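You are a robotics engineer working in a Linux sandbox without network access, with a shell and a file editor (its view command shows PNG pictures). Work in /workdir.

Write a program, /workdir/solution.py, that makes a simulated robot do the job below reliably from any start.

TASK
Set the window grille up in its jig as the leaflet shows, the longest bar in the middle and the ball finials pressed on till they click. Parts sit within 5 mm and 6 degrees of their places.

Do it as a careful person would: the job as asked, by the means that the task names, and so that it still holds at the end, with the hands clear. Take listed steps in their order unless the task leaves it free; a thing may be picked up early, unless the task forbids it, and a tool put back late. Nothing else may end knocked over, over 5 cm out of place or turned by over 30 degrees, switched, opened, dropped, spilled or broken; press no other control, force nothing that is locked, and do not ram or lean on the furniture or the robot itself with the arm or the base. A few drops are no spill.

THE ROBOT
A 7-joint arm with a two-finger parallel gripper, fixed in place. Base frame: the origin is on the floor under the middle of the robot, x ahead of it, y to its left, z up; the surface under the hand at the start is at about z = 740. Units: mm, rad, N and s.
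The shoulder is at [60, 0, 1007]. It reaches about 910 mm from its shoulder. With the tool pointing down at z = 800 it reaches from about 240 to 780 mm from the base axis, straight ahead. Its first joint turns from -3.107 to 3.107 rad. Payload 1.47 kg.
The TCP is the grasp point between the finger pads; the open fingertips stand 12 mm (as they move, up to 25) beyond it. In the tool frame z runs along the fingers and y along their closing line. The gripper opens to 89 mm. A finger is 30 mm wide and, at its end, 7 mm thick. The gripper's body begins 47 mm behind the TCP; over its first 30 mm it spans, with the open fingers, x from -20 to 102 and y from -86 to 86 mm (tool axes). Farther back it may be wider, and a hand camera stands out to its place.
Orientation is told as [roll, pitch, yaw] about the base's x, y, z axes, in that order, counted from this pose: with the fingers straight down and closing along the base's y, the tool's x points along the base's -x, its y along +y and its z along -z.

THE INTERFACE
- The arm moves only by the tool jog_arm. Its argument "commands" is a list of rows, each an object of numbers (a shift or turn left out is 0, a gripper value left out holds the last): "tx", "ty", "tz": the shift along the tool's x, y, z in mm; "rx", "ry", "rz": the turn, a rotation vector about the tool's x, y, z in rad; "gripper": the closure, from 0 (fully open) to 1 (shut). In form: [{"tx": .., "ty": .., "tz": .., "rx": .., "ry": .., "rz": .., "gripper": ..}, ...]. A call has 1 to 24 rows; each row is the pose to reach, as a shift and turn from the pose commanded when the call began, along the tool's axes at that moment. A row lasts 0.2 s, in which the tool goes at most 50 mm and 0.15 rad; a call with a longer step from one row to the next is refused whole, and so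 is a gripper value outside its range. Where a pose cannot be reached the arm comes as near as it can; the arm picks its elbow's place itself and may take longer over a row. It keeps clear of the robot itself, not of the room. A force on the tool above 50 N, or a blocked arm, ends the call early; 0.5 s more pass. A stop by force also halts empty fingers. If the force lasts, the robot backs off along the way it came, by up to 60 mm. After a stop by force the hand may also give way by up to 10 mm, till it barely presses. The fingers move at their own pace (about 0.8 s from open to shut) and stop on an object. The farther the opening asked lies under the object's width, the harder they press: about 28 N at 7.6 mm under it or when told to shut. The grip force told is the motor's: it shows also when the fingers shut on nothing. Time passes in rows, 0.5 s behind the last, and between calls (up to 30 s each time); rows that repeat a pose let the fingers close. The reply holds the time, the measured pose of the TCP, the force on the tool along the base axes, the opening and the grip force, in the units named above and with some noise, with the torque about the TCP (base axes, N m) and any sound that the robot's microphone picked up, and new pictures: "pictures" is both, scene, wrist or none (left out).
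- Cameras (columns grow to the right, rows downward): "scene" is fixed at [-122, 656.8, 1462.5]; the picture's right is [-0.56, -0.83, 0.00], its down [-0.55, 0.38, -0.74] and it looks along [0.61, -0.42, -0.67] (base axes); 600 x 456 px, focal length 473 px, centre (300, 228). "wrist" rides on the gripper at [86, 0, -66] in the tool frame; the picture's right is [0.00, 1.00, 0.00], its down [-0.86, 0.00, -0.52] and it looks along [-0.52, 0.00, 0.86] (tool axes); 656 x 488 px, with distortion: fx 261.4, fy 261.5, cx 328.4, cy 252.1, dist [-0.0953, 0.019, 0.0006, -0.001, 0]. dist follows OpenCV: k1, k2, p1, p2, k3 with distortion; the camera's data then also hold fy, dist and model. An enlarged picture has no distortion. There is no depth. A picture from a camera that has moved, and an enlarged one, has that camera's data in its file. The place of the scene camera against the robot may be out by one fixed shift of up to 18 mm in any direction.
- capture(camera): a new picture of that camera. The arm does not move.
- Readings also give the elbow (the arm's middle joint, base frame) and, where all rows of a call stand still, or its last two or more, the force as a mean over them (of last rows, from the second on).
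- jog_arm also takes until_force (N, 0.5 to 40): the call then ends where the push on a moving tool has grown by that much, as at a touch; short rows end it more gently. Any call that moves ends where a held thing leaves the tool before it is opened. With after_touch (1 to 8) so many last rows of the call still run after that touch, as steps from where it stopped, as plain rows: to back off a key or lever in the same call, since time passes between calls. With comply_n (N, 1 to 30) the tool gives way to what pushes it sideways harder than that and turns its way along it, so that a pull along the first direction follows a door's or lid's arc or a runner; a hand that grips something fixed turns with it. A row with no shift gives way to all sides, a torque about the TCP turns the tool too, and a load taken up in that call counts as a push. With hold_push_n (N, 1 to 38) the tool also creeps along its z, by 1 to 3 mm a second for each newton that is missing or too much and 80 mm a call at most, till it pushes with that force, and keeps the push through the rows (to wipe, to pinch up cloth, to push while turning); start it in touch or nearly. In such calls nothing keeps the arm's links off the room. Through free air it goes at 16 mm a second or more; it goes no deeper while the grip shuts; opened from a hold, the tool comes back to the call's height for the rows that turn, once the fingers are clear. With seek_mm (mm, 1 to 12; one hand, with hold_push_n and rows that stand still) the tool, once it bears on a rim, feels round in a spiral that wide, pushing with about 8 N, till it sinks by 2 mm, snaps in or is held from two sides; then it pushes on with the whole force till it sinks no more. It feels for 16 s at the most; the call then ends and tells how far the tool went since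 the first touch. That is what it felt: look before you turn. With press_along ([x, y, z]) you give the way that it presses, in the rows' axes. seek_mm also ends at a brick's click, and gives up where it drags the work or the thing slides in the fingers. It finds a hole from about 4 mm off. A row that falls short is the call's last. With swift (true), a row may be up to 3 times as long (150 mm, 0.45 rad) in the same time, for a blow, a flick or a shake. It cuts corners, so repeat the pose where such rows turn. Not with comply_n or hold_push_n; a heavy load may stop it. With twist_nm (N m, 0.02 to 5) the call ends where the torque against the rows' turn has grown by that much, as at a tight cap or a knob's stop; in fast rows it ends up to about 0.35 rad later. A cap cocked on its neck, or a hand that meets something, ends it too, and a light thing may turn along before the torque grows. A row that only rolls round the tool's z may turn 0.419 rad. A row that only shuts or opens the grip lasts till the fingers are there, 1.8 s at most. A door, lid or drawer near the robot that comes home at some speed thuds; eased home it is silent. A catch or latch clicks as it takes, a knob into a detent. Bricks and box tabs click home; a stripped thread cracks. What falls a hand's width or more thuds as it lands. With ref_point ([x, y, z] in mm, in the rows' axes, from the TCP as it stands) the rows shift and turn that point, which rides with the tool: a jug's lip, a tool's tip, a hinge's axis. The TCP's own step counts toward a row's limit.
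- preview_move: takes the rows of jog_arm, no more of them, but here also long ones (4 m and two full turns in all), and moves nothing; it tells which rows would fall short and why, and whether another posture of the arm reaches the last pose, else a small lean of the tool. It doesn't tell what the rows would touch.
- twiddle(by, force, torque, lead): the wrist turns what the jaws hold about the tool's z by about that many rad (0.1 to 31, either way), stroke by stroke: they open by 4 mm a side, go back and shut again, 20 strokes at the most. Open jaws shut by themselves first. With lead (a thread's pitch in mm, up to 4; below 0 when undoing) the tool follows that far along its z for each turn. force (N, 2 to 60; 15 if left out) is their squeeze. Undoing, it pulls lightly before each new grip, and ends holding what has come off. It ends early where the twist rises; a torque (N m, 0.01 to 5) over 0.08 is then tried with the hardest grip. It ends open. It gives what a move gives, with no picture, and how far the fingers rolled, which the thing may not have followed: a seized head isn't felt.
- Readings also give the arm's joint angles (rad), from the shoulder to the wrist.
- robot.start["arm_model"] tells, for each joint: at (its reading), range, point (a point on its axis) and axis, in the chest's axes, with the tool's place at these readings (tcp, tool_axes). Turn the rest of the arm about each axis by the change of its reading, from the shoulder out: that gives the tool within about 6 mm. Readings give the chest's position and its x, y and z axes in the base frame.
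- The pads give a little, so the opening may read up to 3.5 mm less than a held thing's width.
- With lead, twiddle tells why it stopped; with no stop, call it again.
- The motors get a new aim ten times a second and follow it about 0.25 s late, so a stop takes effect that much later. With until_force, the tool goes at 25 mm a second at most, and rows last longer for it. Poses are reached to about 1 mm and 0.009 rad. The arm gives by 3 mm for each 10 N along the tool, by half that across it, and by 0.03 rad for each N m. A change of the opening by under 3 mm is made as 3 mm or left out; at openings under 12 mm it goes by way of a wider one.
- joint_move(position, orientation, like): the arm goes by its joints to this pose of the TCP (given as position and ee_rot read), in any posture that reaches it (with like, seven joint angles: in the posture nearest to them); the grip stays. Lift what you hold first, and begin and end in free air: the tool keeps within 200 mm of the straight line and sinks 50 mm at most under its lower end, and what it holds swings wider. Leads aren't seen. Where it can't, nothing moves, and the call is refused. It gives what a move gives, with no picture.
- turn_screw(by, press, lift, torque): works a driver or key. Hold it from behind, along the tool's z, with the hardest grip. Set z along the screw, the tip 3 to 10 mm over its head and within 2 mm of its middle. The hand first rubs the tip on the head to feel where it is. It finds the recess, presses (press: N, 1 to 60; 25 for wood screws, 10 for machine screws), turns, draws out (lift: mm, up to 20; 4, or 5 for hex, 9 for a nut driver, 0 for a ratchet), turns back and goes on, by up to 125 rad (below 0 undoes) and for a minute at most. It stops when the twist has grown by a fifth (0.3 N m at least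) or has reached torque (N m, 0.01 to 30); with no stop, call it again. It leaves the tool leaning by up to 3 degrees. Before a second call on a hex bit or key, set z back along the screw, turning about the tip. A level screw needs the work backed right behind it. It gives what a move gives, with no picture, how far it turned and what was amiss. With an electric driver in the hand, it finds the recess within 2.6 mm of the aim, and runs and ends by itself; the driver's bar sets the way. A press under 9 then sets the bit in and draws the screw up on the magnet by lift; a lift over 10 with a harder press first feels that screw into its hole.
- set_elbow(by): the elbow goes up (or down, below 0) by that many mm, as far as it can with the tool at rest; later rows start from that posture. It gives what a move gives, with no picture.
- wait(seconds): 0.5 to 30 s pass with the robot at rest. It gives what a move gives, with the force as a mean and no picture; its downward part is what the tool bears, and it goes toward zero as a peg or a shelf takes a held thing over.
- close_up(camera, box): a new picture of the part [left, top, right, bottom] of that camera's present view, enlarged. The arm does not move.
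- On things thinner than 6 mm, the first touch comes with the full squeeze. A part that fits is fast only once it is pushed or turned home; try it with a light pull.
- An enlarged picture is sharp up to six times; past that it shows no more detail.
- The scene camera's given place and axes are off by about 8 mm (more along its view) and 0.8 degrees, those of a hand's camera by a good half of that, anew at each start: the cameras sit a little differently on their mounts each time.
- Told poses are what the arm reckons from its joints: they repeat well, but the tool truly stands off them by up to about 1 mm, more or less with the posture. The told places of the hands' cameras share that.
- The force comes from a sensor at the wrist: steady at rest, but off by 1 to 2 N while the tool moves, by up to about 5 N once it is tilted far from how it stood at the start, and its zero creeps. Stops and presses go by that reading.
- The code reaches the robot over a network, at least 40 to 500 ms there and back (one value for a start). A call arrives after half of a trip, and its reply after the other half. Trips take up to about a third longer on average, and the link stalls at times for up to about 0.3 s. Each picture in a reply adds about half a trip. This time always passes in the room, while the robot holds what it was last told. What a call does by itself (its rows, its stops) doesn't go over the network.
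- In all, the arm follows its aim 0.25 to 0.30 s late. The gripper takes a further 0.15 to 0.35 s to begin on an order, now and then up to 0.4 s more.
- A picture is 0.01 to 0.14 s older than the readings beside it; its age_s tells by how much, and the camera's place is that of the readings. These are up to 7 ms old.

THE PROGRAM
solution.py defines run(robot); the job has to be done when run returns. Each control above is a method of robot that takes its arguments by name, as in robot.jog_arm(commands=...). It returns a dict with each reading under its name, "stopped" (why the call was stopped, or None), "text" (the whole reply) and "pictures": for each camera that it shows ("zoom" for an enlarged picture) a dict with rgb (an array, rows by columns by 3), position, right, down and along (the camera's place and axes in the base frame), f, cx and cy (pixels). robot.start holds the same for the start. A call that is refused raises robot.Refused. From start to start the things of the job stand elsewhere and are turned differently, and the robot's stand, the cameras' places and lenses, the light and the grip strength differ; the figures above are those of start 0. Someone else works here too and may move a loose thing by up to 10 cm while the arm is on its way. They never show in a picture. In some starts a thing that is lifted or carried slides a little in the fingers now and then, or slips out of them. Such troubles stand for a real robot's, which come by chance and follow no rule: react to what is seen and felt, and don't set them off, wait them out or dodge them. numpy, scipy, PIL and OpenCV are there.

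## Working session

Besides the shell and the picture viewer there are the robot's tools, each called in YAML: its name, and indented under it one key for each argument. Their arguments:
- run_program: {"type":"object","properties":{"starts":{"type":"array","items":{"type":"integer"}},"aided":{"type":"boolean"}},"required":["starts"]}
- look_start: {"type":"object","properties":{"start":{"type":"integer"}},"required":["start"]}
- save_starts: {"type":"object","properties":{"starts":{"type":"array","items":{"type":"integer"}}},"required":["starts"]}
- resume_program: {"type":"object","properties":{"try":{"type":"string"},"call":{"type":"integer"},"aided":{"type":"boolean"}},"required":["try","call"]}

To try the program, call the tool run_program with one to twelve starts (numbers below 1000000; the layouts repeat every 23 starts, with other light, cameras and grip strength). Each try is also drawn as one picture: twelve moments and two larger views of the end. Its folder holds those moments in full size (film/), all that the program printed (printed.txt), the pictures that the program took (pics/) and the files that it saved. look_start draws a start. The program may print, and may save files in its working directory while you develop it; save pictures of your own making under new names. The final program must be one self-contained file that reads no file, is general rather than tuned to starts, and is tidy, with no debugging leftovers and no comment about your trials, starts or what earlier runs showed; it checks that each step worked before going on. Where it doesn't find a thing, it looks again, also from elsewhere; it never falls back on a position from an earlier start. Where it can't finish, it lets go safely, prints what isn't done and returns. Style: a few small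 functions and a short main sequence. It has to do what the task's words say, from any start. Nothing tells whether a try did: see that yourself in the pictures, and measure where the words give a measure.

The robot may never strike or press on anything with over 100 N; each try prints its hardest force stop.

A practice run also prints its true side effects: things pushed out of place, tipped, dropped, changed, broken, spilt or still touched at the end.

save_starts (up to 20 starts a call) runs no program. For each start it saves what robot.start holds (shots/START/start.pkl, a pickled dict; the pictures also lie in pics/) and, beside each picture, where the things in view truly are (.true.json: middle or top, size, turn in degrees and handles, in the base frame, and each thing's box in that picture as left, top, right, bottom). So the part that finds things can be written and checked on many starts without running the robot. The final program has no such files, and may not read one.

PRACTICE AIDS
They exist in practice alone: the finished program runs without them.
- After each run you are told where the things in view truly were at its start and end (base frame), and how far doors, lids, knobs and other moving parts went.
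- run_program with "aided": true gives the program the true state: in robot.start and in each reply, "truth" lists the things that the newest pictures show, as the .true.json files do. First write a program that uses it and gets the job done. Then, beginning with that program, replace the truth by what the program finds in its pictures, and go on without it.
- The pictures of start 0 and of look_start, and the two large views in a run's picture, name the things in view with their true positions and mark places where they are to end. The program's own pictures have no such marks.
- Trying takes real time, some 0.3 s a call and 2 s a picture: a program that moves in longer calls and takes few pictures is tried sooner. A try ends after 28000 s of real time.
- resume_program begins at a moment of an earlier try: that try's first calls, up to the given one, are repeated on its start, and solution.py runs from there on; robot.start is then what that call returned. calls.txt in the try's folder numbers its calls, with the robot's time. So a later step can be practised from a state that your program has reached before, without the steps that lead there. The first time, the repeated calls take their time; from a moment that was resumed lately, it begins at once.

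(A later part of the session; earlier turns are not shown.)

```bash
cd /workdir && cat dev.cfg && cat resume.txt; wc -l src/*.py hooks.py && ls runs | tail -20
```

```text
dict(survey=14, recover=10, maxdrops=3, seed=5, drop={25: dict(bar=0.8), 26: dict(ring=0.6, finial=0.5), 29: dict(rail=0.5, sleeve=0.6)})019_start1 1310
    84 src/a_geom.py
   128 src/b_shapes.py
   152 src/bb_parts.py
   153 src/c_arm.py
   297 src/d_vision.py
   239 src/e_spot.py
   189 src/f_plan.py
   494 src/g_work.py
    36 src/h_main.py
   170 hooks.py
  1942 total
025_start12
025_start13
025_start14
025_start15
025_start16
026_start0
027_start13
027_start14
027_start27
027_start34
028_start28
028_start31
028_start34
028_start36
028_start37
029_start17
029_start18
029_start25
029_start26
029_start29
```

```bash
cd /workdir && cat src/g_work.py
```

```text
# ---------------------------------------------------------------- handling the parts

SURE_MATCH, FAIR_MATCH = 0.45, 0.28
HOVER, MOST_SURVEYS = 32, 30


def spiral(step):
    """A small level shift that is a little wider and goes another way at each step."""
    return shift(*apply(turn('z', 137.5 * step), [np.sqrt(step), 0, 0]))


class Seat:
    """Where a part is to go: its pose against a guide, if there is one, and how far above that it may be let go."""

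    def __init__(self, kind, T, guide=None, drop=4.0):
        self.kind, self.offset, self.guide, self.drop, self.part = kind, T, guide, drop, None

    @property
    def T(self):
        return self.guide.T @ self.offset if self.guide else self.offset

    def raised(self, height):
        return shift(*height * (self.guide.T[:3, 2] if self.guide else UP)) @ self.T

    def entry(self, terrain):
        """How far above its seat the part hangs free."""
        return terrain.depths(apply(self.T, self.kind.shape.skin))[:, 0].max() + 4


class Fitter:
    """Finds the parts, takes them and sets them in their seats; part is the one in the hand."""

    def __init__(self, robot):
        self.arm, self.bench, self.part = Pilot(robot), None, None
        self.setbacks, self.surveys, self.urgent = 0, 0, []

    # Looking

    def tour(self, stops, terrain, mount):
        """Pictures from stops given as (bearing, distance, height, yaw, tilt) round the shoulder."""
        views = []
        for bearing, distance, height, yaw, tilt in stops:
            T = shift(*self.arm.kin.shoulder[:2]) @ turn('z', bearing) @ shift(distance, 0, height) @ hand(yaw, tilt)
            postures, costs = self.arm.rate([T], [self.arm.points], terrain)
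            if np.isfinite(costs[0]):
                self.arm.go(T, postures[0], terrain)
                views.append(self.arm.view(mount))
        return views

    def survey(self):
        """Looks the whole bench over for all that is missing, from other places each time."""
        known, self.surveys = self.bench is not None, self.surveys + 1
        if self.surveys > MOST_SURVEYS:
            raise Trouble('looking further is of no use')
        terrain = self.bench.hazards() if known and not self.bench.missing(LEAFLET) else Terrain([], 950)
        mount, offset = (self.bench.mount, self.arm.luck.uniform(-12, 12)) if known else (np.eye(4), 0)
        self.arm.spread(89, terrain)
        views = self.tour([(a + offset, 420, 1220, 0, 30) for a in (-40, 0, 40, 80)], terrain, mount)
        bench = self.bench or Bench(views, 740.0)
        bearings = [a + offset for a in range(132, -133, -12)
                    if bench.inset(apply(turn('z', a + offset), [520, 0, 0]) + self.arm.kin.shoulder) > 50]
        looks = itertools.cycle([(540, 1060, 35, 30), (370, 1060, 65, 15), (540, 1060, -35, 30), (370, 1060, -65, 15)])
        views += self.tour([(a, *look) for a, look in zip(bearings, looks)], terrain, mount)
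        if not known:
            bench.gauge(views)
        bench.find(views, self.arm.scene)
        self.bench = bench

    def look(self, thing, bearing, slant):
        """A close picture of the thing, seen toward that bearing and so many degrees off the vertical."""
        sight = apply(turn('z', bearing) @ turn('y', -slant), -UP)
        self.arm.face(thing.middle, sight, 170 + 0.4 * thing.shape.size, self.bench.hazards(thing))
        return self.arm.view(self.bench.mount, np.r_[thing.points + 10, thing.points - 10])

    def examine(self, thing):
        """Takes the thing's exact pose from two close pictures; False if it is not there."""
        outward = heading(thing.place - self.arm.kin.shoulder)
        self.arm.spread(89, self.bench.terrain())
        views = [self.look(thing, outward + side, 30) for side in (-55, 55)]
        thing.examined = (Evidence(thing, views, self.bench).weigh() > thing.kind.sure
                          and (thing.kind not in BARS or self.find_tenon(thing, views)))
        return thing.examined

    def find_tenon(self, bar, views):
        """Whether the bar's tenon is seen where it should be; a fallen bar may have it at the other end."""
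        others, outward, still = self.bench.around(bar), heading(bar.place - self.arm.kin.shoulder), (0.01, 0.01, 0.01)
        if bar.socketed:
            return fit(Thing(TENON, bar.T), views, others, (0.7, 0.7, 1.5), still) > TENON.sure
        ends = [Thing(TENON, bar.T), Thing(TENON, bar.T @ shift(z=bar.shape.low[2] - 11) @ turn('x', 180))]
        matches = [fit(end, [self.look(end, outward + side, 20) for side in (-55, 55)], others, (1, 1, 6), still, end.T)
                   for end in ends]
        bar.T = ends[np.argmax(matches)].T
        return max(matches) > TENON.sure - 0.05

    def stock(self, kind):
        """The unmounted things of a kind, each seen from close by; looks round again while any is missing."""
        bench = self.bench
        pool = bench.loose if kind.grips else bench.fixtures
        for surveys in range(5):
            if surveys:
                self.survey()
            for thing in [thing for thing in pool if thing.kind is kind and not thing.examined]:
                if not self.examine(thing):
                    bench.dismiss(thing)
            if not bench.missing(kind):
                break
        things = [thing for thing in pool if thing.kind is kind]
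        if not things:
            raise Trouble(f'no {kind.name} is to be found')
        return things

    def take_stock(self):
        """Finds all the parts and fixtures."""
        for kind in STOCK:
            if kind is not LEAFLET:
                with contextlib.suppress(Trouble):
                    self.stock(kind)
        self.find_urgent()

    # Planning

    def placings(self, seat, holds, terrain, slack=0.0):
        """For each hold the cost, the part's spin and the posture of the best way into the seat."""
        ways = [(k, spin, drop, shift(z=drop) @ T) for k, hold in enumerate(holds)
                for spin, T in zip(seat.kind.spins, seat.T @ seat.kind.spins @ inverse(hold.held))
                if T[2, 2] < -0.25 and (drop := hold.shortfall(T, terrain)) <= seat.drop + slack]
        entry = seat.entry(terrain)
        postures, costs = self.arm.rate([way[3] for way in ways], [holds[way[0]].points for way in ways], terrain,
                                        entry + HOVER)
        best, foot = [(np.inf, None, None)] * len(holds), Thing(seat.kind, seat.T).foot
        for (k, spin, drop, T), q, cost in zip(ways, postures, costs):
            sight = np.linspace((T @ self.arm.camera)[:3, 3], foot, 40) + UP * (entry + 12)
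            cost += 2 * np.sqrt(drop) + 3 * max(T[2, 0] - 0.3, 0) + 3 * (terrain.depths(sight)[:, 1] > 0).any()
            best[k] = min(best[k], (cost, spin, q), key=lambda way: way[0])
        return best

    def takings(self, thing, more=(), without=()):
        """Ways to take hold of the thing, as (cost, thing, grip, the tool's pose, posture)."""
        terrain, ways, parts = self.bench.terrain(more, [thing, *without]), [], thing.T @ thing.kind.spins
        for grip in thing.kind.grips:
            tools = parts @ inverse(grip.held)
            askew = np.abs(np.arccos(parts[:, 2, 2].clip(-1, 1)) - np.arccos(grip.attitude[2, 2]))
            level = np.abs(tools[:, 2, 1]) < np.abs(tools[:, 2, 1]).min() + np.maximum(1.2 * askew, 0.12)
            for T in tools[level & ((askew < 0.9) | thing.fallen) & (tools[:, 2, 2] < -0.25)]:
                if (drop := grip.shortfall(T, terrain)) < 3 and (not thing.fallen or grip.clears(thing, T)):
                    ways.append((grip, drop, shift(z=drop) @ T))
        postures, costs = self.arm.rate([way[2] for way in ways], [way[0].points for way in ways], terrain, 70)
        return [(cost + grip.cost + drop / 2, thing, grip, T, q)
                for (grip, drop, T), q, cost in zip(ways, postures, costs) if np.isfinite(cost)]

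    def plans(self, takings, seat):
        """Those of the takings that bring the part into the seat, best first."""
        grips = list(dict.fromkeys(way[2] for way in takings))
        terrain = self.bench.terrain(without=[way[1] for way in takings])
        onward = {grip: way[0] for grip, way in zip(grips, self.placings(seat, grips, terrain))}
        plans = [(cost + onward[way[1]] + self.arm.luck.uniform(0, self.setbacks) - 5 * (way[0] in self.urgent), *way)
                 for cost, *way in takings if np.isfinite(onward[way[1]])]
        return sorted(plans, key=lambda plan: plan[0])

    def stopover(self, takings, rests):
        """The best of the takings that bring the part to the first of these rests that it can get to, and its seat."""
        for rest in rests:
            if plans := self.plans(takings, seat := Seat(rest.kind, rest.T, drop=7 if rest.kind is RAIL else 4)):
                return plans[0][1:], seat
        raise Trouble('a part cannot be taken hold of')

    def aside(self, thing):
        """A way to take the thing to a clear patch of the bench, and its seat there."""
        return self.stopover(self.takings(thing), self.bench.free_rests(thing.kind, self.arm.kin.shoulder))

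    def regrip(self, takings, seat):
        """The best of the takings to set the part down so that another grip brings it into the seat, and where."""
        rests = self.bench.free_rests(seat.kind, self.arm.kin.shoulder)
        later = self.plans([way for rest in rests[:24] for way in self.takings(rest)], seat)
        return self.stopover(takings, dict.fromkeys([plan[1] for plan in later] + rests))

    def blocker(self, things):
        """A loose part that keeps the fingers from one of the things."""
        for thing, other in itertools.product(things, self.bench.loose):
            near = other is not thing and cdist(thing.points, other.points).min() < 40
            if near and self.takings(thing, without=[other]) and self.examine(other):
                return other
        raise Trouble(f'the {things[0].kind.name} cannot be taken hold of')

    def choose(self, things, seat):
        """A way to take a part, and where to: into the seat, else onto the bench for a better grip or for room."""
        things = ([thing for thing in things if np.linalg.norm((thing.T - seat.T)[:2, 3]) < 25]
                  or [thing for thing in things if thing.fallen and self.setbacks < 6] or things)
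        takings = [way for thing in things for way in self.takings(thing)]
        if plans := self.plans(takings, seat):
            return plans[0][1:], seat
        with contextlib.suppress(Trouble):
            return self.regrip(takings, seat) if takings else self.aside(self.blocker(things))
        self.drag(things[self.setbacks % len(things)])
        raise Trouble(f'the {seat.kind.name} could not be taken where it lay')

    def find_urgent(self):
        """Notes the parts that can be got at now, but hardly once the bars stand in the jig."""
        bars = [thing for thing in self.bench.loose if thing.kind in BARS]
        grille = [Thing(GRILLE, self.stock(JIG)[0].T)]
        self.urgent = [thing for thing in self.bench.loose if thing not in bars
                       and (later := len(self.takings(thing, grille, bars))) < 4 and len(self.takings(thing)) > later]

    # Handling

    def take(self, thing, hold, T, q):
        """Takes hold of the thing with the tool at T and lifts it clear."""
        arm, bench, terrain = self.arm, self.bench, self.bench.terrain()
        arm.spread(hold.width + SLACK, terrain)
        arm.go(shift(z=55) @ T, q, terrain)
        before, thing.examined = thing.T, False
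        view = arm.view(bench.mount, thing.points)
        yaw = min(3, 200 / thing.shape.size)
        if fit(thing, [view], bench.around(thing), (1.5, 1.5, 0.4), (0.5, 0.5, yaw)) < 0.85 * thing.kind.sure:
            thing.T = before
            raise Trouble(f'the {thing.kind.name} is not where it was')
        T = thing.T @ inverse(before) @ T
        arm.settle(shift(z=arm.at[2, 3] - T[2, 3]) @ T)
        arm.jog(shift(z=T[2, 3] - arm.at[2, 3]) @ arm.aim, 20, until_force=6)
        if arm.at[2, 3] > T[2, 3] + 2:
            raise Trouble(f'the fingers do not get round the {thing.kind.name}')
        arm.set_fingers(0)
        if not self.grips(hold.width):
            arm.set_fingers(hold.width + SLACK)
            bench.dismiss(thing)
            raise Trouble(f'the fingers missed the {thing.kind.name}')
        bench.loose.remove(thing)
        self.part, self.origin, self.taken_at = thing, Seat(thing.kind, thing.T, drop=12), (T, q)
        self.hold = Hold(hold.held, hold.width)
        self.carry(inverse(arm.at) @ thing.T)
        arm.jog(shift(z=10) @ arm.aim, 25)
        arm.rise(bench.terrain())
        self.check_hold(arm.view(bench.mount, apply(arm.at, arm.load)))

    def drag(self, thing):
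        """Draws a part toward the open with the shut fingertips pressed on its top."""
        arm, terrain, points = self.arm, self.bench.terrain(without=[thing]), thing.points
        ways = [apply(turn('z', yaw), [40, 0, 0]) for yaw in range(0, 360, 30)]
        way = min(ways, key=lambda way: self.bench.hindrance(thing, way, terrain) + arm.luck.uniform(0, 0.1))
        poses = [shift(*top) @ hand(yaw, tilt) @ shift(15 * np.sign(tilt), 0, -fingertip(0))
                 for top in points[points[:, 2] > points[:, 2].max() - 2][:12]
                 for yaw in range(0, 360, 30) for tilt in (-30, 0, 30)]
        shut = hand_points(0, 0)[::2]
        postures, costs = arm.rate(poses, [np.r_[shut, shut + way @ T[:3, :3]] for T in poses], terrain, 70)
        if np.isfinite(costs.min()) and not thing.socketed:
            T, terrain = poses[costs.argmin()], self.bench.terrain()
            arm.spread(0, terrain)
            arm.go(shift(z=20) @ T, postures[costs.argmin()], terrain)
            arm.jog(shift(z=-6) @ T, 20, until_force=5)
            arm.jog(shift(z=-2.5) @ arm.aim, 10)
            arm.jog(shift(*way) @ arm.aim, 25, until_force=20)
            thing.T = shift(*way) @ thing.T

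    def grips(self, width):
        return width - 4.5 < self.arm.opening < width + 6

    def carry(self, held):
        self.hold.held, self.arm.load = held, apply(held, self.part.shape.sample)

    def check_hold(self, *views):
        """Makes sure that the part is still in the fingers, and takes its pose there from the views."""
        part, at = self.part, self.arm.at
        views, roll, pads = [view.carried(at) for view in views], 4 if part.kind is FINIAL else 0.3, at @ shift(z=14)

        def guess(play, doubt, jolt=np.eye(4)):
            thing, swing = Thing(part.kind, jolt @ at @ self.hold.held), play * np.clip(200 / part.shape.size, 1, 3)
            return fit(thing, views, self.bench.things, (play, 0.5, play), (roll, swing, roll), pads) - doubt, thing.T

        if not self.grips(self.hold.width):
            raise Trouble(f'the {part.kind.name} has slipped out')
        guesses = [guess(0.4, 0), guess(1.5, 0.025), guess(6, 0.06)]
        guesses += [guess(2, 0.035, shift(z=-slide)) for slide in (6, 12, 18, 24)]
        if max(match for match, _ in guesses) < SURE_MATCH:
            guesses += [guess(5, 0.1, pads @ turn('y', angle) @ inverse(pads)) for angle in range(-90, 91, 10)]
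        match, T = max(guesses, key=lambda entry: entry[0])
        if match < FAIR_MATCH:
            raise Trouble(f'the {part.kind.name} is not seen in the fingers')
        spun = np.degrees(twist(at @ self.hold.held, T)[5]) if part.kind in (SLEEVE, RING, FINIAL) else 0
        part.T = T @ turn('z', -spun)
        self.carry(inverse(at) @ part.T)

    def poised(self, seat, spin, height):
        """The tool's pose, close to the present one, that holds the part so high over its seat."""
        T = seat.raised(height) @ spin @ inverse(self.hold.held)
        if np.linalg.norm(rotvec(self.arm.aim[:3, :3].T @ T[:3, :3])) > 0.4:
            raise Trouble(f'the {seat.kind.name} has turned in the fingers')
        return T

    def line_up(self, seat, spin, height):
        """Looks at the part and at its guide from two heights over the seat, until they are seen to be in line."""
        arm, guide, views = self.arm, seat.guide, []
        home = guide and guide.T
        for above in (HOVER, 12, 22, 6):
            before = self.poised(seat, spin, height + above)
            arm.jog(before, 80)
            target = seat.raised(height - 30)[:3, 3] + [[-15], [15]]
            views = views[-1:] + [arm.view(self.bench.mount, np.r_[apply(arm.at, arm.load), target])]
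            self.check_hold(*views)
            if len(views) < 2:
                continue
            if guide:
                guide.T, lean = home, 0.8 if guide.kind in BARS else 0.05
                if fit(guide, views, self.bench.around(guide) + [self.part], (0.8, 0.8, 0.3), (lean, lean, 0.2),
                       shift(*guide.foot)) < FAIR_MATCH:
                    guide.T = home
            after = self.poised(seat, spin, height + above)
            if np.linalg.norm(apply(after, arm.load) - apply(before, arm.load), axis=1).max() < 5:
                return

    def lower(self, T, engaged):
        """Lowers the tool to T, feeling round where it sticks less than engaged mm from there.

        False if the part does not get there, nor so far in that it cannot but follow its guide when let go.
        """
        arm = self.arm
        bias, lowest, pecks = inverse(arm.at) @ arm.aim, np.inf, 0
        while pecks < 8:
            aside = spiral(max(pecks - 1, 0))
            if pecks > 1:
                arm.jog(shift(z=2) @ arm.aim, 20)
                arm.jog(aside @ shift(z=arm.at[2, 3] - T[2, 3]) @ T @ bias, 20)
            arm.jog(aside @ shift(z=-1.5) @ T @ bias, 15, until_force=14 if pecks else 7)
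            left = arm.at[2, 3] - T[2, 3]
            if left < 3 or not self.grips(self.hold.width) or (pecks and left > engaged):
                break
            pecks, lowest = 1 if left < lowest - 5 else pecks + 1, min(lowest, left)
        if left >= 3 and self.part.kind is FINIAL and self.grips(self.hold.width):
            arm.seek()
        return arm.at[2, 3] - T[2, 3] < np.clip(engaged - 11, 3, 22) and self.grips(self.hold.width)

    def press(self, clicks):
        """Presses down until the count of clicks heard has passed that number; False if it does not."""
        arm, start, calm = self.arm, self.arm.aim, self.arm.force[2]
        while arm.clicks == clicks and arm.force[2] - calm < 39 and start[2, 3] - arm.aim[2, 3] < 26:
            arm.jog(shift(z=-2.5) @ arm.aim, 10)
        arm.jog(start, 20)
        return arm.clicks > clicks

    def put(self, seat):
        """Sets the held part in the seat, a finial until it clicks, and takes the hand away."""
        arm, terrain, clicks = self.arm, self.bench.terrain(), self.arm.clicks
        cost, spin, q = self.placings(seat, [self.hold], terrain, 2)[0]
        if not np.isfinite(cost):
            raise Trouble(f'the {seat.kind.name} does not go in as it is held')
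        entry, snaps = seat.entry(terrain), seat.kind is FINIAL and seat.guide
        arm.go(seat.raised(entry + HOVER) @ spin @ inverse(self.hold.held), q, terrain)
        for attempt in range(6):
            self.line_up(seat, spin, entry)
            T = self.poised(seat, spin, 0)
            drop = max(self.hold.shortfall(T, terrain), 2.0 if snaps else 0)
            if drop > seat.drop + 3:
                raise Trouble(f'the {seat.kind.name} does not go in as it is held')
            arm.settle(spiral(attempt) @ self.poised(seat, spin, entry))
            if self.lower(spiral(attempt) @ shift(z=drop) @ T, entry - drop - 9) and (not snaps or self.press(clicks)):
                return self.let_go(seat.T)
            arm.jog(shift(z=T[2, 3] + entry - arm.at[2, 3] + 5) @ arm.aim, 30)
        raise Trouble(f'the {seat.kind.name} does not go in')

    def let_go(self, T):
        """Opens the fingers, leaving the part at about this pose."""
        self.arm.jog(shift(z=max(self.arm.at[2, 3] - self.arm.aim[2, 3], 0)) @ self.arm.aim, 20)
        self.arm.set_fingers(self.hold.width + SLACK)
        self.part.T, self.part.examined = T, False
        self.bench.loose.append(self.part)
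        self.part, self.arm.load = None, np.zeros((0, 3))
        self.arm.rise(self.bench.terrain())

    def lay_down(self):
        """Lays the held part on a clear patch of the bench."""
        terrain = self.bench.terrain()
        for rest in self.bench.free_rests(self.part.kind, self.arm.kin.shoulder):
            if np.isfinite(self.placings(seat := Seat(rest.kind, rest.T, drop=10), [self.hold], terrain)[0][0]):
                return self.put(seat)

    def feel_down(self):
        """Lowers a part that may hang askew in the fingers by feel, if possible to where it was taken."""
        arm, terrain, (T, q) = self.arm, self.bench.terrain(), self.taken_at
        arm.load = np.vstack([apply(turn('y', angle), arm.load[::6]) for angle in range(-90, 91, 15)])
        with contextlib.suppress(Trouble):
            arm.go(shift(z=max(terrain.headroom(apply(T, arm.points)), 0)) @ T, q, terrain)
        arm.jog(shift(z=T[2, 3] + 3 - arm.aim[2, 3]) @ arm.aim, 25, until_force=6)
        self.let_go(self.origin.T)

    def recover(self):
        """Frees the hand after trouble: a part that is still held goes back where it came from, or on the bench."""
        for way_out in (lambda: self.put(self.origin), self.lay_down, self.feel_down):
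            self.arm.pause()
            if self.part and self.arm.opening > 5:
                with contextlib.suppress(Trouble):
                    self.arm.rise(self.bench.terrain())
                    way_out()
        if self.part:
            self.arm.set_fingers(self.hold.width + 2 * SLACK)
        self.part, self.arm.load = None, np.zeros((0, 3))

    def review(self, radius):
        """Looks anew at the loose parts within this radius of the last work, and for all that is missing."""
        for thing in self.bench.loose * (self.arm.scene is not None):
            if np.linalg.norm((thing.place - self.arm.scene)[:2]) < radius and not self.examine(thing):
                self.bench.dismiss(thing)
        self.take_stock()

    @contextlib.contextmanager
    def attempt(self, seat=None):
        """Guards a try: after trouble the hand is freed, and what may have been upset is looked at again."""
        try:
            yield
        except Trouble as trouble:
            print(f'Trying again: {trouble}.')
            self.setbacks += 1
            with contextlib.suppress(Trouble):
                self.recover()
                if seat:
                    self.search_seat(seat)
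                self.review(250 if self.setbacks % 3 else np.inf)

    def sits(self, thing, seat):
        """Whether the thing is seen to sit in its seat."""
        jig = self.stock(JIG)[0]
        outward = heading(jig.T[:3, 1] * np.sign(jig.T[:3, 1] @ (jig.place - self.arm.kin.shoulder)))
        self.arm.spread(89, self.bench.terrain())
        views, lean = [], min(2.5, 200 / thing.shape.size)
        for side, slant in ((20, 50), (-35, 45), (60, 35)):
            views.append(self.look(Thing(seat.kind, seat.T), outward + side, slant))
            thing.T = seat.T
            match = fit(thing, views, self.bench.around(thing), (1.5, 1.5, 2.5), (lean, lean, lean))
            off = np.abs(thing.points - apply(seat.T, thing.shape.sample)).max(0)
            _, coloured = Evidence(thing, views, self.bench).sight(thing)
            if match > FAIR_MATCH and coloured > 0.25 and off[2] < 3.5 and off[:2].max() < 5.5:
                thing.T = seat.T
                fit(thing, views, self.bench.around(thing), (1.2, 1.2, 0.2), (0.01, 0.01, lean / 2))
                return True
        return False

    def trace(self, thing, seat):
        """Looks along the way into the seat for a part that may not have arrived there."""
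        for height in np.arange(0, seat.drop, 15):
            thing.T = seat.raised(height)
            if self.examine(thing):
                return True
        self.bench.dismiss(thing)

    def accept(self, thing, seat):
        """Counts the part as mounted if it sits in the seat."""
        if self.sits(thing, seat):
            self.bench.loose.remove(thing)
            self.bench.mounted.append(thing)
            seat.part = thing
        else:
            self.trace(thing, seat)

    def search_seat(self, seat):
        """Looks whether a part that was lost over the seat has fallen into it; a finial is yet to be pressed."""
        if self.bench.missing(seat.kind) and np.linalg.norm((self.arm.scene - seat.T[:3, 3])[:2]) < 80:
            self.bench.loose.append(thing := Thing(seat.kind, seat.T))
            if self.trace(thing, seat) and seat.kind is not FINIAL:
                self.accept(thing, seat)

    def make_room(self):
        """Moves the parts that the grille would wall in to the open bench."""
        self.setbacks = 0
        for _ in range(8):
            with self.attempt():
                self.take_stock()
                if not self.urgent:
                    return
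                way, seat = self.aside(self.urgent[self.setbacks % len(self.urgent)])
                self.take(*way)
                self.put(seat)

    def confirm(self, seat):
        """Looks whether the part is still in its seat, and sets one there anew if it is not."""
        if seat.part in self.bench.mounted and not self.sits(seat.part, seat):
            self.bench.mounted.remove(seat.part)
        if seat.part not in self.bench.mounted:
            self.install(seat)

    def install(self, seat, supports=()):
        """Brings a part of the right kind into the seat, trying again after any trouble; returns the part."""
        self.setbacks = 0
        for _ in range(12):
            with self.attempt(seat):
                for support in supports:
                    self.confirm(support)
                (thing, *way), goal = self.choose(self.stock(seat.kind), seat)
                self.take(thing, *way)
                self.put(goal)
                if goal is seat:
                    self.accept(thing, seat)
            if seat.part in self.bench.mounted:
                return seat.part
        raise Trouble(f'a {seat.kind.name} could not be set in its place')
```

```bash
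cd /workdir && cat hooks.py src/h_main.py
```

```text
# ---- development hooks (not part of the final program)
import os, pickle, time, traceback
os.makedirs('dev', exist_ok=True)
_log = open('dev/log.txt', 'w', buffering=1); _S = dict(t=0, n=0, pic=0, truth=None, depth=0, calls=0, fitter=None, quiet=0)
np.set_printoptions(suppress=True, precision=1, linewidth=200)
def L(*a): print(f"{_S['calls']:4d} {_S['t']:6.0f} {time.process_time():4.0f}", ' ' * _S['depth'], *a, file=_log)
def _rel(T):
    f = _S['fitter']; j = [t for t in f.bench.fixtures if t.kind is JIG] if f and f.bench else []
    return inverse(j[0].T) @ T if j else T
def _p(T): return str(_rel(T)[:3, 3])
def _draw(view, things, others):
    im = np.clip(view.rgb, 0, 255).astype('u1')
    for t in things:
        P, _ = outline(t, view, [o for o in others if o is not t], 500)
        for p in (view.project(P) if len(P) else []): cv2.circle(im, (int(round(p[0] * 16)), int(round(p[1] * 16))), 8, (0, 255, 0), -1, cv2.LINE_AA, 4)
    return im
class _Spy:
    def __init__(s, robot): s.r = robot; s.start = robot.start; s.Refused = robot.Refused
    def __getattr__(s, name):
        def call(**k):
            try: r = getattr(s.r, name)(**k)
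            except s.Refused as e: L('REFUSED', name, e); raise
            _S['calls'] += 1; _S['t'] = r.get('t', _S['t'])
            if r.get('truth'): _S['truth'] = r['truth']
            if r.get('stopped') or 'heard' in r['text'] or 'out of reach' in r['text']:
                L('  ~', name, str(r.get('stopped')).replace('stopped in ', '').replace('the force on the tool ', 'F ')[:24], *[x[:60] for x in r['text'].split('\n') if 'heard' in x or 'reach' in x], 'z', r['position'][2], 'F', r['force'], 'op', r['opening'])
            return r
        return call
def _err(thing):
    tr = [(np.subtract(thing.middle, u['centre']), u) for u in _S['truth'] or [] if thing.kind.name.replace(' bar', '') in u['name']]
    if not tr: return ''
    e, u = min(tr, key=lambda x: np.linalg.norm(x[0]))
    return f"e={e} tilt {u.get('tilt')}" if np.linalg.norm(e) < 25 else ''
_fit = fit
def fit(thing, views, others, shifts, turns, frame=None):
    T0 = thing.T; m = _fit(thing, views, others, shifts, turns, frame); axes = np.eye(3)
    if _S['quiet']: _S.get('ms', []).append(m); return m
    _S['n'] += 1; d = axes.T @ (thing.place - T0[:3, 3]); r = np.degrees(axes.T @ rotvec(thing.T[:3, :3] @ T0[:3, :3].T))
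    if shifts[0] != 3 and turns[2] != 0.1:
        L(f"fit#{_S['n']} {thing.kind.name} m={m:.2f} d={d} r={r}", _err(thing))
        cv2.imwrite(f"dev/f{_S['n']:04d}.jpg", np.hstack([_draw(v, [thing], others) for v in views[-2:]])[..., ::-1])
    pickle.dump(dict(kind=thing.kind.name, T0=T0, T=thing.T, views=[v.id for v in views], others=[(o.kind.name, o.T) for o in others], shifts=shifts, turns=turns, frame=frame, m=m, truth=_S['truth']), open(f"dev/f{_S['n']:04d}.pkl", 'wb'))
    return m
_weigh = Evidence.weigh
def _w(e):
    T0 = e.thing.T; _S['quiet'] += 1; c = _weigh(e); _S['quiet'] -= 1
    d, r = e.thing.place - T0[:3, 3], np.degrees(np.arccos(min(1, T0[:3, 2] @ e.thing.T[:3, 2])))
    if np.linalg.norm(d) > 8 or r > 15: L('weigh moved', d, round(r))
    L(f'credit {c:.2f} up {e.thing.T[2, 2]:.2f}'); fit(Thing(e.thing.kind, e.thing.T), e.views, e.others, (1, 1, 1), (0.2, 0.2, 0.2)); return c
Evidence.weigh = _w
_vi = View.__init__
def _view(self, picture, tool, opening, mount=np.eye(4)):
    _vi(self, picture, tool, opening, mount); _S['pic'] += 1; self.id = _S['pic']
    pickle.dump((dict(picture, rgb=cv2.imencode('.jpg', picture['rgb'], [1, 97])[1]), tool, opening, mount), open(f'dev/v{self.id:04d}.pkl', 'wb'))
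View.__init__ = _view
def _wrap(cls, name, before=None, after=None, quiet=0):
    old = getattr(cls, name)
    def new(self, *a, **k):
        if before: L(name, before(self, *a, **k))
        _S['depth'] += 1; _S['quiet'] += quiet
        try: r = old(self, *a, **k)
        except Trouble as e: L('TROUBLE in', name, e); raise
        finally: _S['depth'] -= 1; _S['quiet'] -= quiet
        if after: L(name, '->', after(self, r))
        return r
    setattr(cls, name, new)
def _hand(T): T = _rel(T); return f'{T[:3,3]} yaw {heading(np.cross(UP, T[:3,1])):.0f} tilt {np.degrees(np.arcsin(T[2,0])):.0f}'
def _state(f): 
    b = f.bench; return dict(wood=b.wood, mount=b.mount, height=b.height, top=b.top.astype('f2'), q=f.arm.q, **{n: [(t.kind.name, t.T, t.examined) for t in getattr(b, n)] for n in ('fixtures', 'loose', 'mounted')})
def _save(f, seat, *a, **k):
    pickle.dump(_state(f), open(f"dev/s{_S['calls']:04d}.pkl", 'wb')); return f'==== {seat.kind.name} {_p(seat.T)}'
_wrap(Bench, 'best', None, lambda b, r: ' '.join(f'{t.kind.name} {t.middle.round()}' for t in r), 1)
_wrap(Fitter, 'survey', lambda f, **k: _count('survey'))
_wrap(Fitter, 'install', _save)
_wrap(Fitter, 'examine', lambda f, t: f'{t.kind.name} {_p(t.T)}', lambda f, r: r)
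_wrap(Fitter, 'plans', None, lambda f, r: f'{len(r)} best {r[0][0]:.1f} held {r[0][2].held[:3,3]}' if r else 'none')
_wrap(Fitter, 'take', lambda f, t, h, T, q: f'{t.kind.name} {_hand(T)}', lambda f, r: f'op {f.arm.opening} held {f.hold.held[:3,3]}')
_wrap(Fitter, 'put', lambda f, s: '')
_wrap(Fitter, 'lower', lambda f, T, e: _hand(T), lambda f, r: f'{r} {_p(f.arm.at)} F {f.arm.force}')
_wrap(Fitter, 'press', None, lambda f, r: r)
_wrap(Fitter, 'lay_down', lambda f: '')
_wrap(Fitter, 'blocker', lambda f, t: '', lambda f, r: r.kind.name)
_wrap(Fitter, 'trace', lambda f, t, s: '', lambda f, r: r)
_wrap(Fitter, 'feel_down', lambda f: '')
_wrap(Fitter, 'drag', lambda f, t: _p(t.T), lambda f, r: _hand(f.arm.at) + str(f.arm.force))
_wrap(Arm, 'seek', lambda a: '')
_tr, _sw = Arm.trail, Arm.swing
def _trail(a, poses):
    t, q = _S['t'], a.q; _tr(a, poses); L(f"trail {len(poses)} rows {_S['t'] - t:.1f}s off {np.linalg.norm(a.at[:3, 3] - a.aim[:3, 3]):.1f} op {a.opening}")
def _swing(a, q):
    d = np.abs(q - a.q).max(); _sw(a, q)
    if len(a.load): L(f'loaded swing {d:.2f} op {a.opening}')
Arm.trail, Arm.swing = _trail, _swing
_wrap(Fitter, 'review', lambda f, r: str(r))
_wrap(Fitter, 'find_urgent', None, lambda f, r: [(t.kind.name, _p(t.T)) for t in f.urgent])
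_wrap(Fitter, 'sits', lambda f, t, s: '', lambda f, r: r)
class _Stop(Exception): pass
_CFG = eval(open('/workdir/dev.cfg').read())
def _drop(f, where):
    p = _CFG.get('drop', {}).get(_START, {}).get(f.part.kind.name.split()[-1], 0)
    if _luck.random() < p / 2 and _S.get('drops', 0) < _CFG.get('maxdrops', 9):
        _S['drops'] = _S.get('drops', 0) + 1
        if f.part.kind in BARS: f.arm.aim = f.arm.at; f.arm.jog(f.arm.aim @ turn('y', _luck.choice([-12, 12])))
        L('DROP', f.part.kind.name, where, _p(f.arm.at)); f.arm.set_fingers(f.hold.width + 25); f.arm.pause(); f.arm.set_fingers(0); raise Trouble('dropped for a test')
_go = Pilot.go
def _go2(a, T, q, terrain):
    f = _S['fitter']
    if not f.part: return _go(a, T, q, terrain)
    _drop(f, 'lift'); sw = a.swing
    tr = a.trail
    def trail(poses):
        k = int(_luck.integers(1, max(len(poses) if _luck.random() < 0.3 else min(len(poses), 8), 2))); tr(poses[:k]); _drop(f, 'way')
        if len(poses[k:]): tr(poses[k:])
    if _START in _CFG.get('drop', {}): a.trail = trail
    try: _go(a, T, q, terrain)
    finally: a.__dict__.pop('trail', None)
Pilot.go = _go2
def _count(name):
    _S[name] = _S.get(name, 0) + 1
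    if _S[name] > _CFG[name]: raise _Stop(name)
    return ''
_wrap(Fitter, 'recover', lambda f: _count('recover'))
def _chk(f, *v):
    _S['h0'] = f.hold.held; _S['ms'] = []; _S['n'] += 1
    pickle.dump(dict(kind=f.part.kind.name, T0=f.arm.at @ f.hold.held, at=f.arm.at, views=[x.id for x in v], others=[], truth=_S['truth']), open(f"dev/f{_S['n']:04d}.pkl", 'wb'))
_ch = Fitter.check_hold
def _check(f, *v):
    _chk(f, *v); _S['quiet'] += 1
    try: _ch(f, *v)
    finally:
        _S['quiet'] -= 1; h0, h = _S['h0'], inverse(f.arm.at) @ f.part.T
        L(f"hold#{_S['n']} m={'/'.join(f'{m*100:.0f}' for m in _S['ms'])} d={(h - h0)[:3, 3]} r={np.degrees(rotvec(h[:3, :3] @ h0[:3, :3].T))} op={f.arm.opening}", _err(f.part))
        cv2.imwrite(f"dev/f{_S['n']:04d}.jpg", np.hstack([_draw(x.carried(f.arm.at), [f.part], []) for x in v])[..., ::-1])
Fitter.check_hold = _check
_fi = Fitter.__init__
def _init(self, robot): _fi(self, robot); _S['fitter'] = self
Fitter.__init__ = _init
_run = run
def _resume(robot):
    d, n = open('/workdir/resume.txt').read().split(); d = f'/workdir/runs/{d}/dev'; n = int(n)
    st, b = pickle.load(open(f'{d}/start.pkl', 'rb')), pickle.load(open(f'{d}/s{n:04d}.pkl', 'rb')); _S['calls'] = n
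    now = dict(robot.start); robot.start = st; K = {k.name: k for k in STOCK}
    def init(self, r):
        _init(self, r); self.arm.read(now); self.arm.aim = self.arm.at
        B = self.bench = Bench.__new__(Bench); B.mistakes = []
        B.wood, B.mount, B.height, B.top = b['wood'], b['mount'], b['height'], b['top'].astype('f4')
        for name in ('fixtures', 'loose', 'mounted'):
            setattr(B, name, [Thing(K[k], T) for k, T, _ in b[name]])
            for t, (_, _, e) in zip(getattr(B, name), b[name]): t.examined = e
        done = list(B.mounted); inst = self.install
        self.take_stock = lambda: None; self.make_room = lambda: None; sv = self.survey
        def first(): self.survey = sv
        self.survey = first
        def install(seat, **k):
            if not done: return inst(seat, **k)
            seat.part = done.pop(0); return seat.part
        self.install = install
    Fitter.__init__ = init
def run(robot):
    cv2.setNumThreads(1)
    if robot.start['t'] > 1: _resume(robot)
    global _START, _luck, build
    _START = int(os.getcwd().split('start')[-1].split('_')[0]); L('start', _START, os.getcwd()); _luck = np.random.default_rng(_START + 100 + _CFG.get('seed', 0))
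    pickle.dump({k: v for k, v in robot.start.items()}, open('dev/start.pkl', 'wb'))
    try: _run(_Spy(robot))
    except _Stop as e: L('STOP', e)
    except Exception: L(traceback.format_exc()); print('CRASH', traceback.format_exc()[-300:])
    import resource; L('end', resource.getrusage(0).ru_maxrss // 1000, 'MB')


# ---------------------------------------------------------------- the job

def build(fitter):
    """The leaflet's steps, in their order."""
    fitter.survey()
    fitter.take_stock()
    jig = fitter.stock(JIG)[0]
    base = fitter.install(Seat(RAIL, shift(z=JIG_TOP + 4), jig))
    fitter.make_room()
    bars = {}
    for k, kind in ((0, SHORT_BAR), (4, SHORT_BAR), (1, MEDIUM_BAR), (3, MEDIUM_BAR), (2, LONG_BAR)):
        top = SOCKET_FLOOR - kind.shape.low[2]
        bars[k] = fitter.install(Seat(kind, shift(STATIONS[k], 0, top - JIG_TOP - 4), base))
    for k in (0, 2, 4):
        foot = bars[k].shape.low[2] - SOCKET_FLOOR
        fitter.install(Seat(SLEEVE, shift(z=foot + JIG_TOP + 38), bars[k], drop=85))
    middle = fitter.install(Seat(RAIL, base.T @ shift(z=68), drop=55))
    rings = [Seat(RING, shift(x, 0, 27) @ turn('x', 90), middle) for x in STATIONS[:4] + PITCH / 2]
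    for seat in rings:
        fitter.install(seat)
    fitter.install(Seat(RAIL, base.T @ shift(z=122), drop=15), supports=rings)
    for k in (0, 4, 1, 3, 2):
        fitter.install(Seat(FINIAL, shift(z=12), bars[k]))


def run(robot):
    fitter = Fitter(robot)
    try:
        build(fitter)
    except Trouble as trouble:
        mounted = [thing.kind for thing in fitter.bench.mounted] if fitter.bench else []
        left = [f'{count - mounted.count(kind)} x {kind.name}' for kind, count in STOCK.items()
                if kind.grips and mounted.count(kind) < count]
        print(f'Stopped, as {trouble}. Not mounted: {", ".join(left)}.')
```

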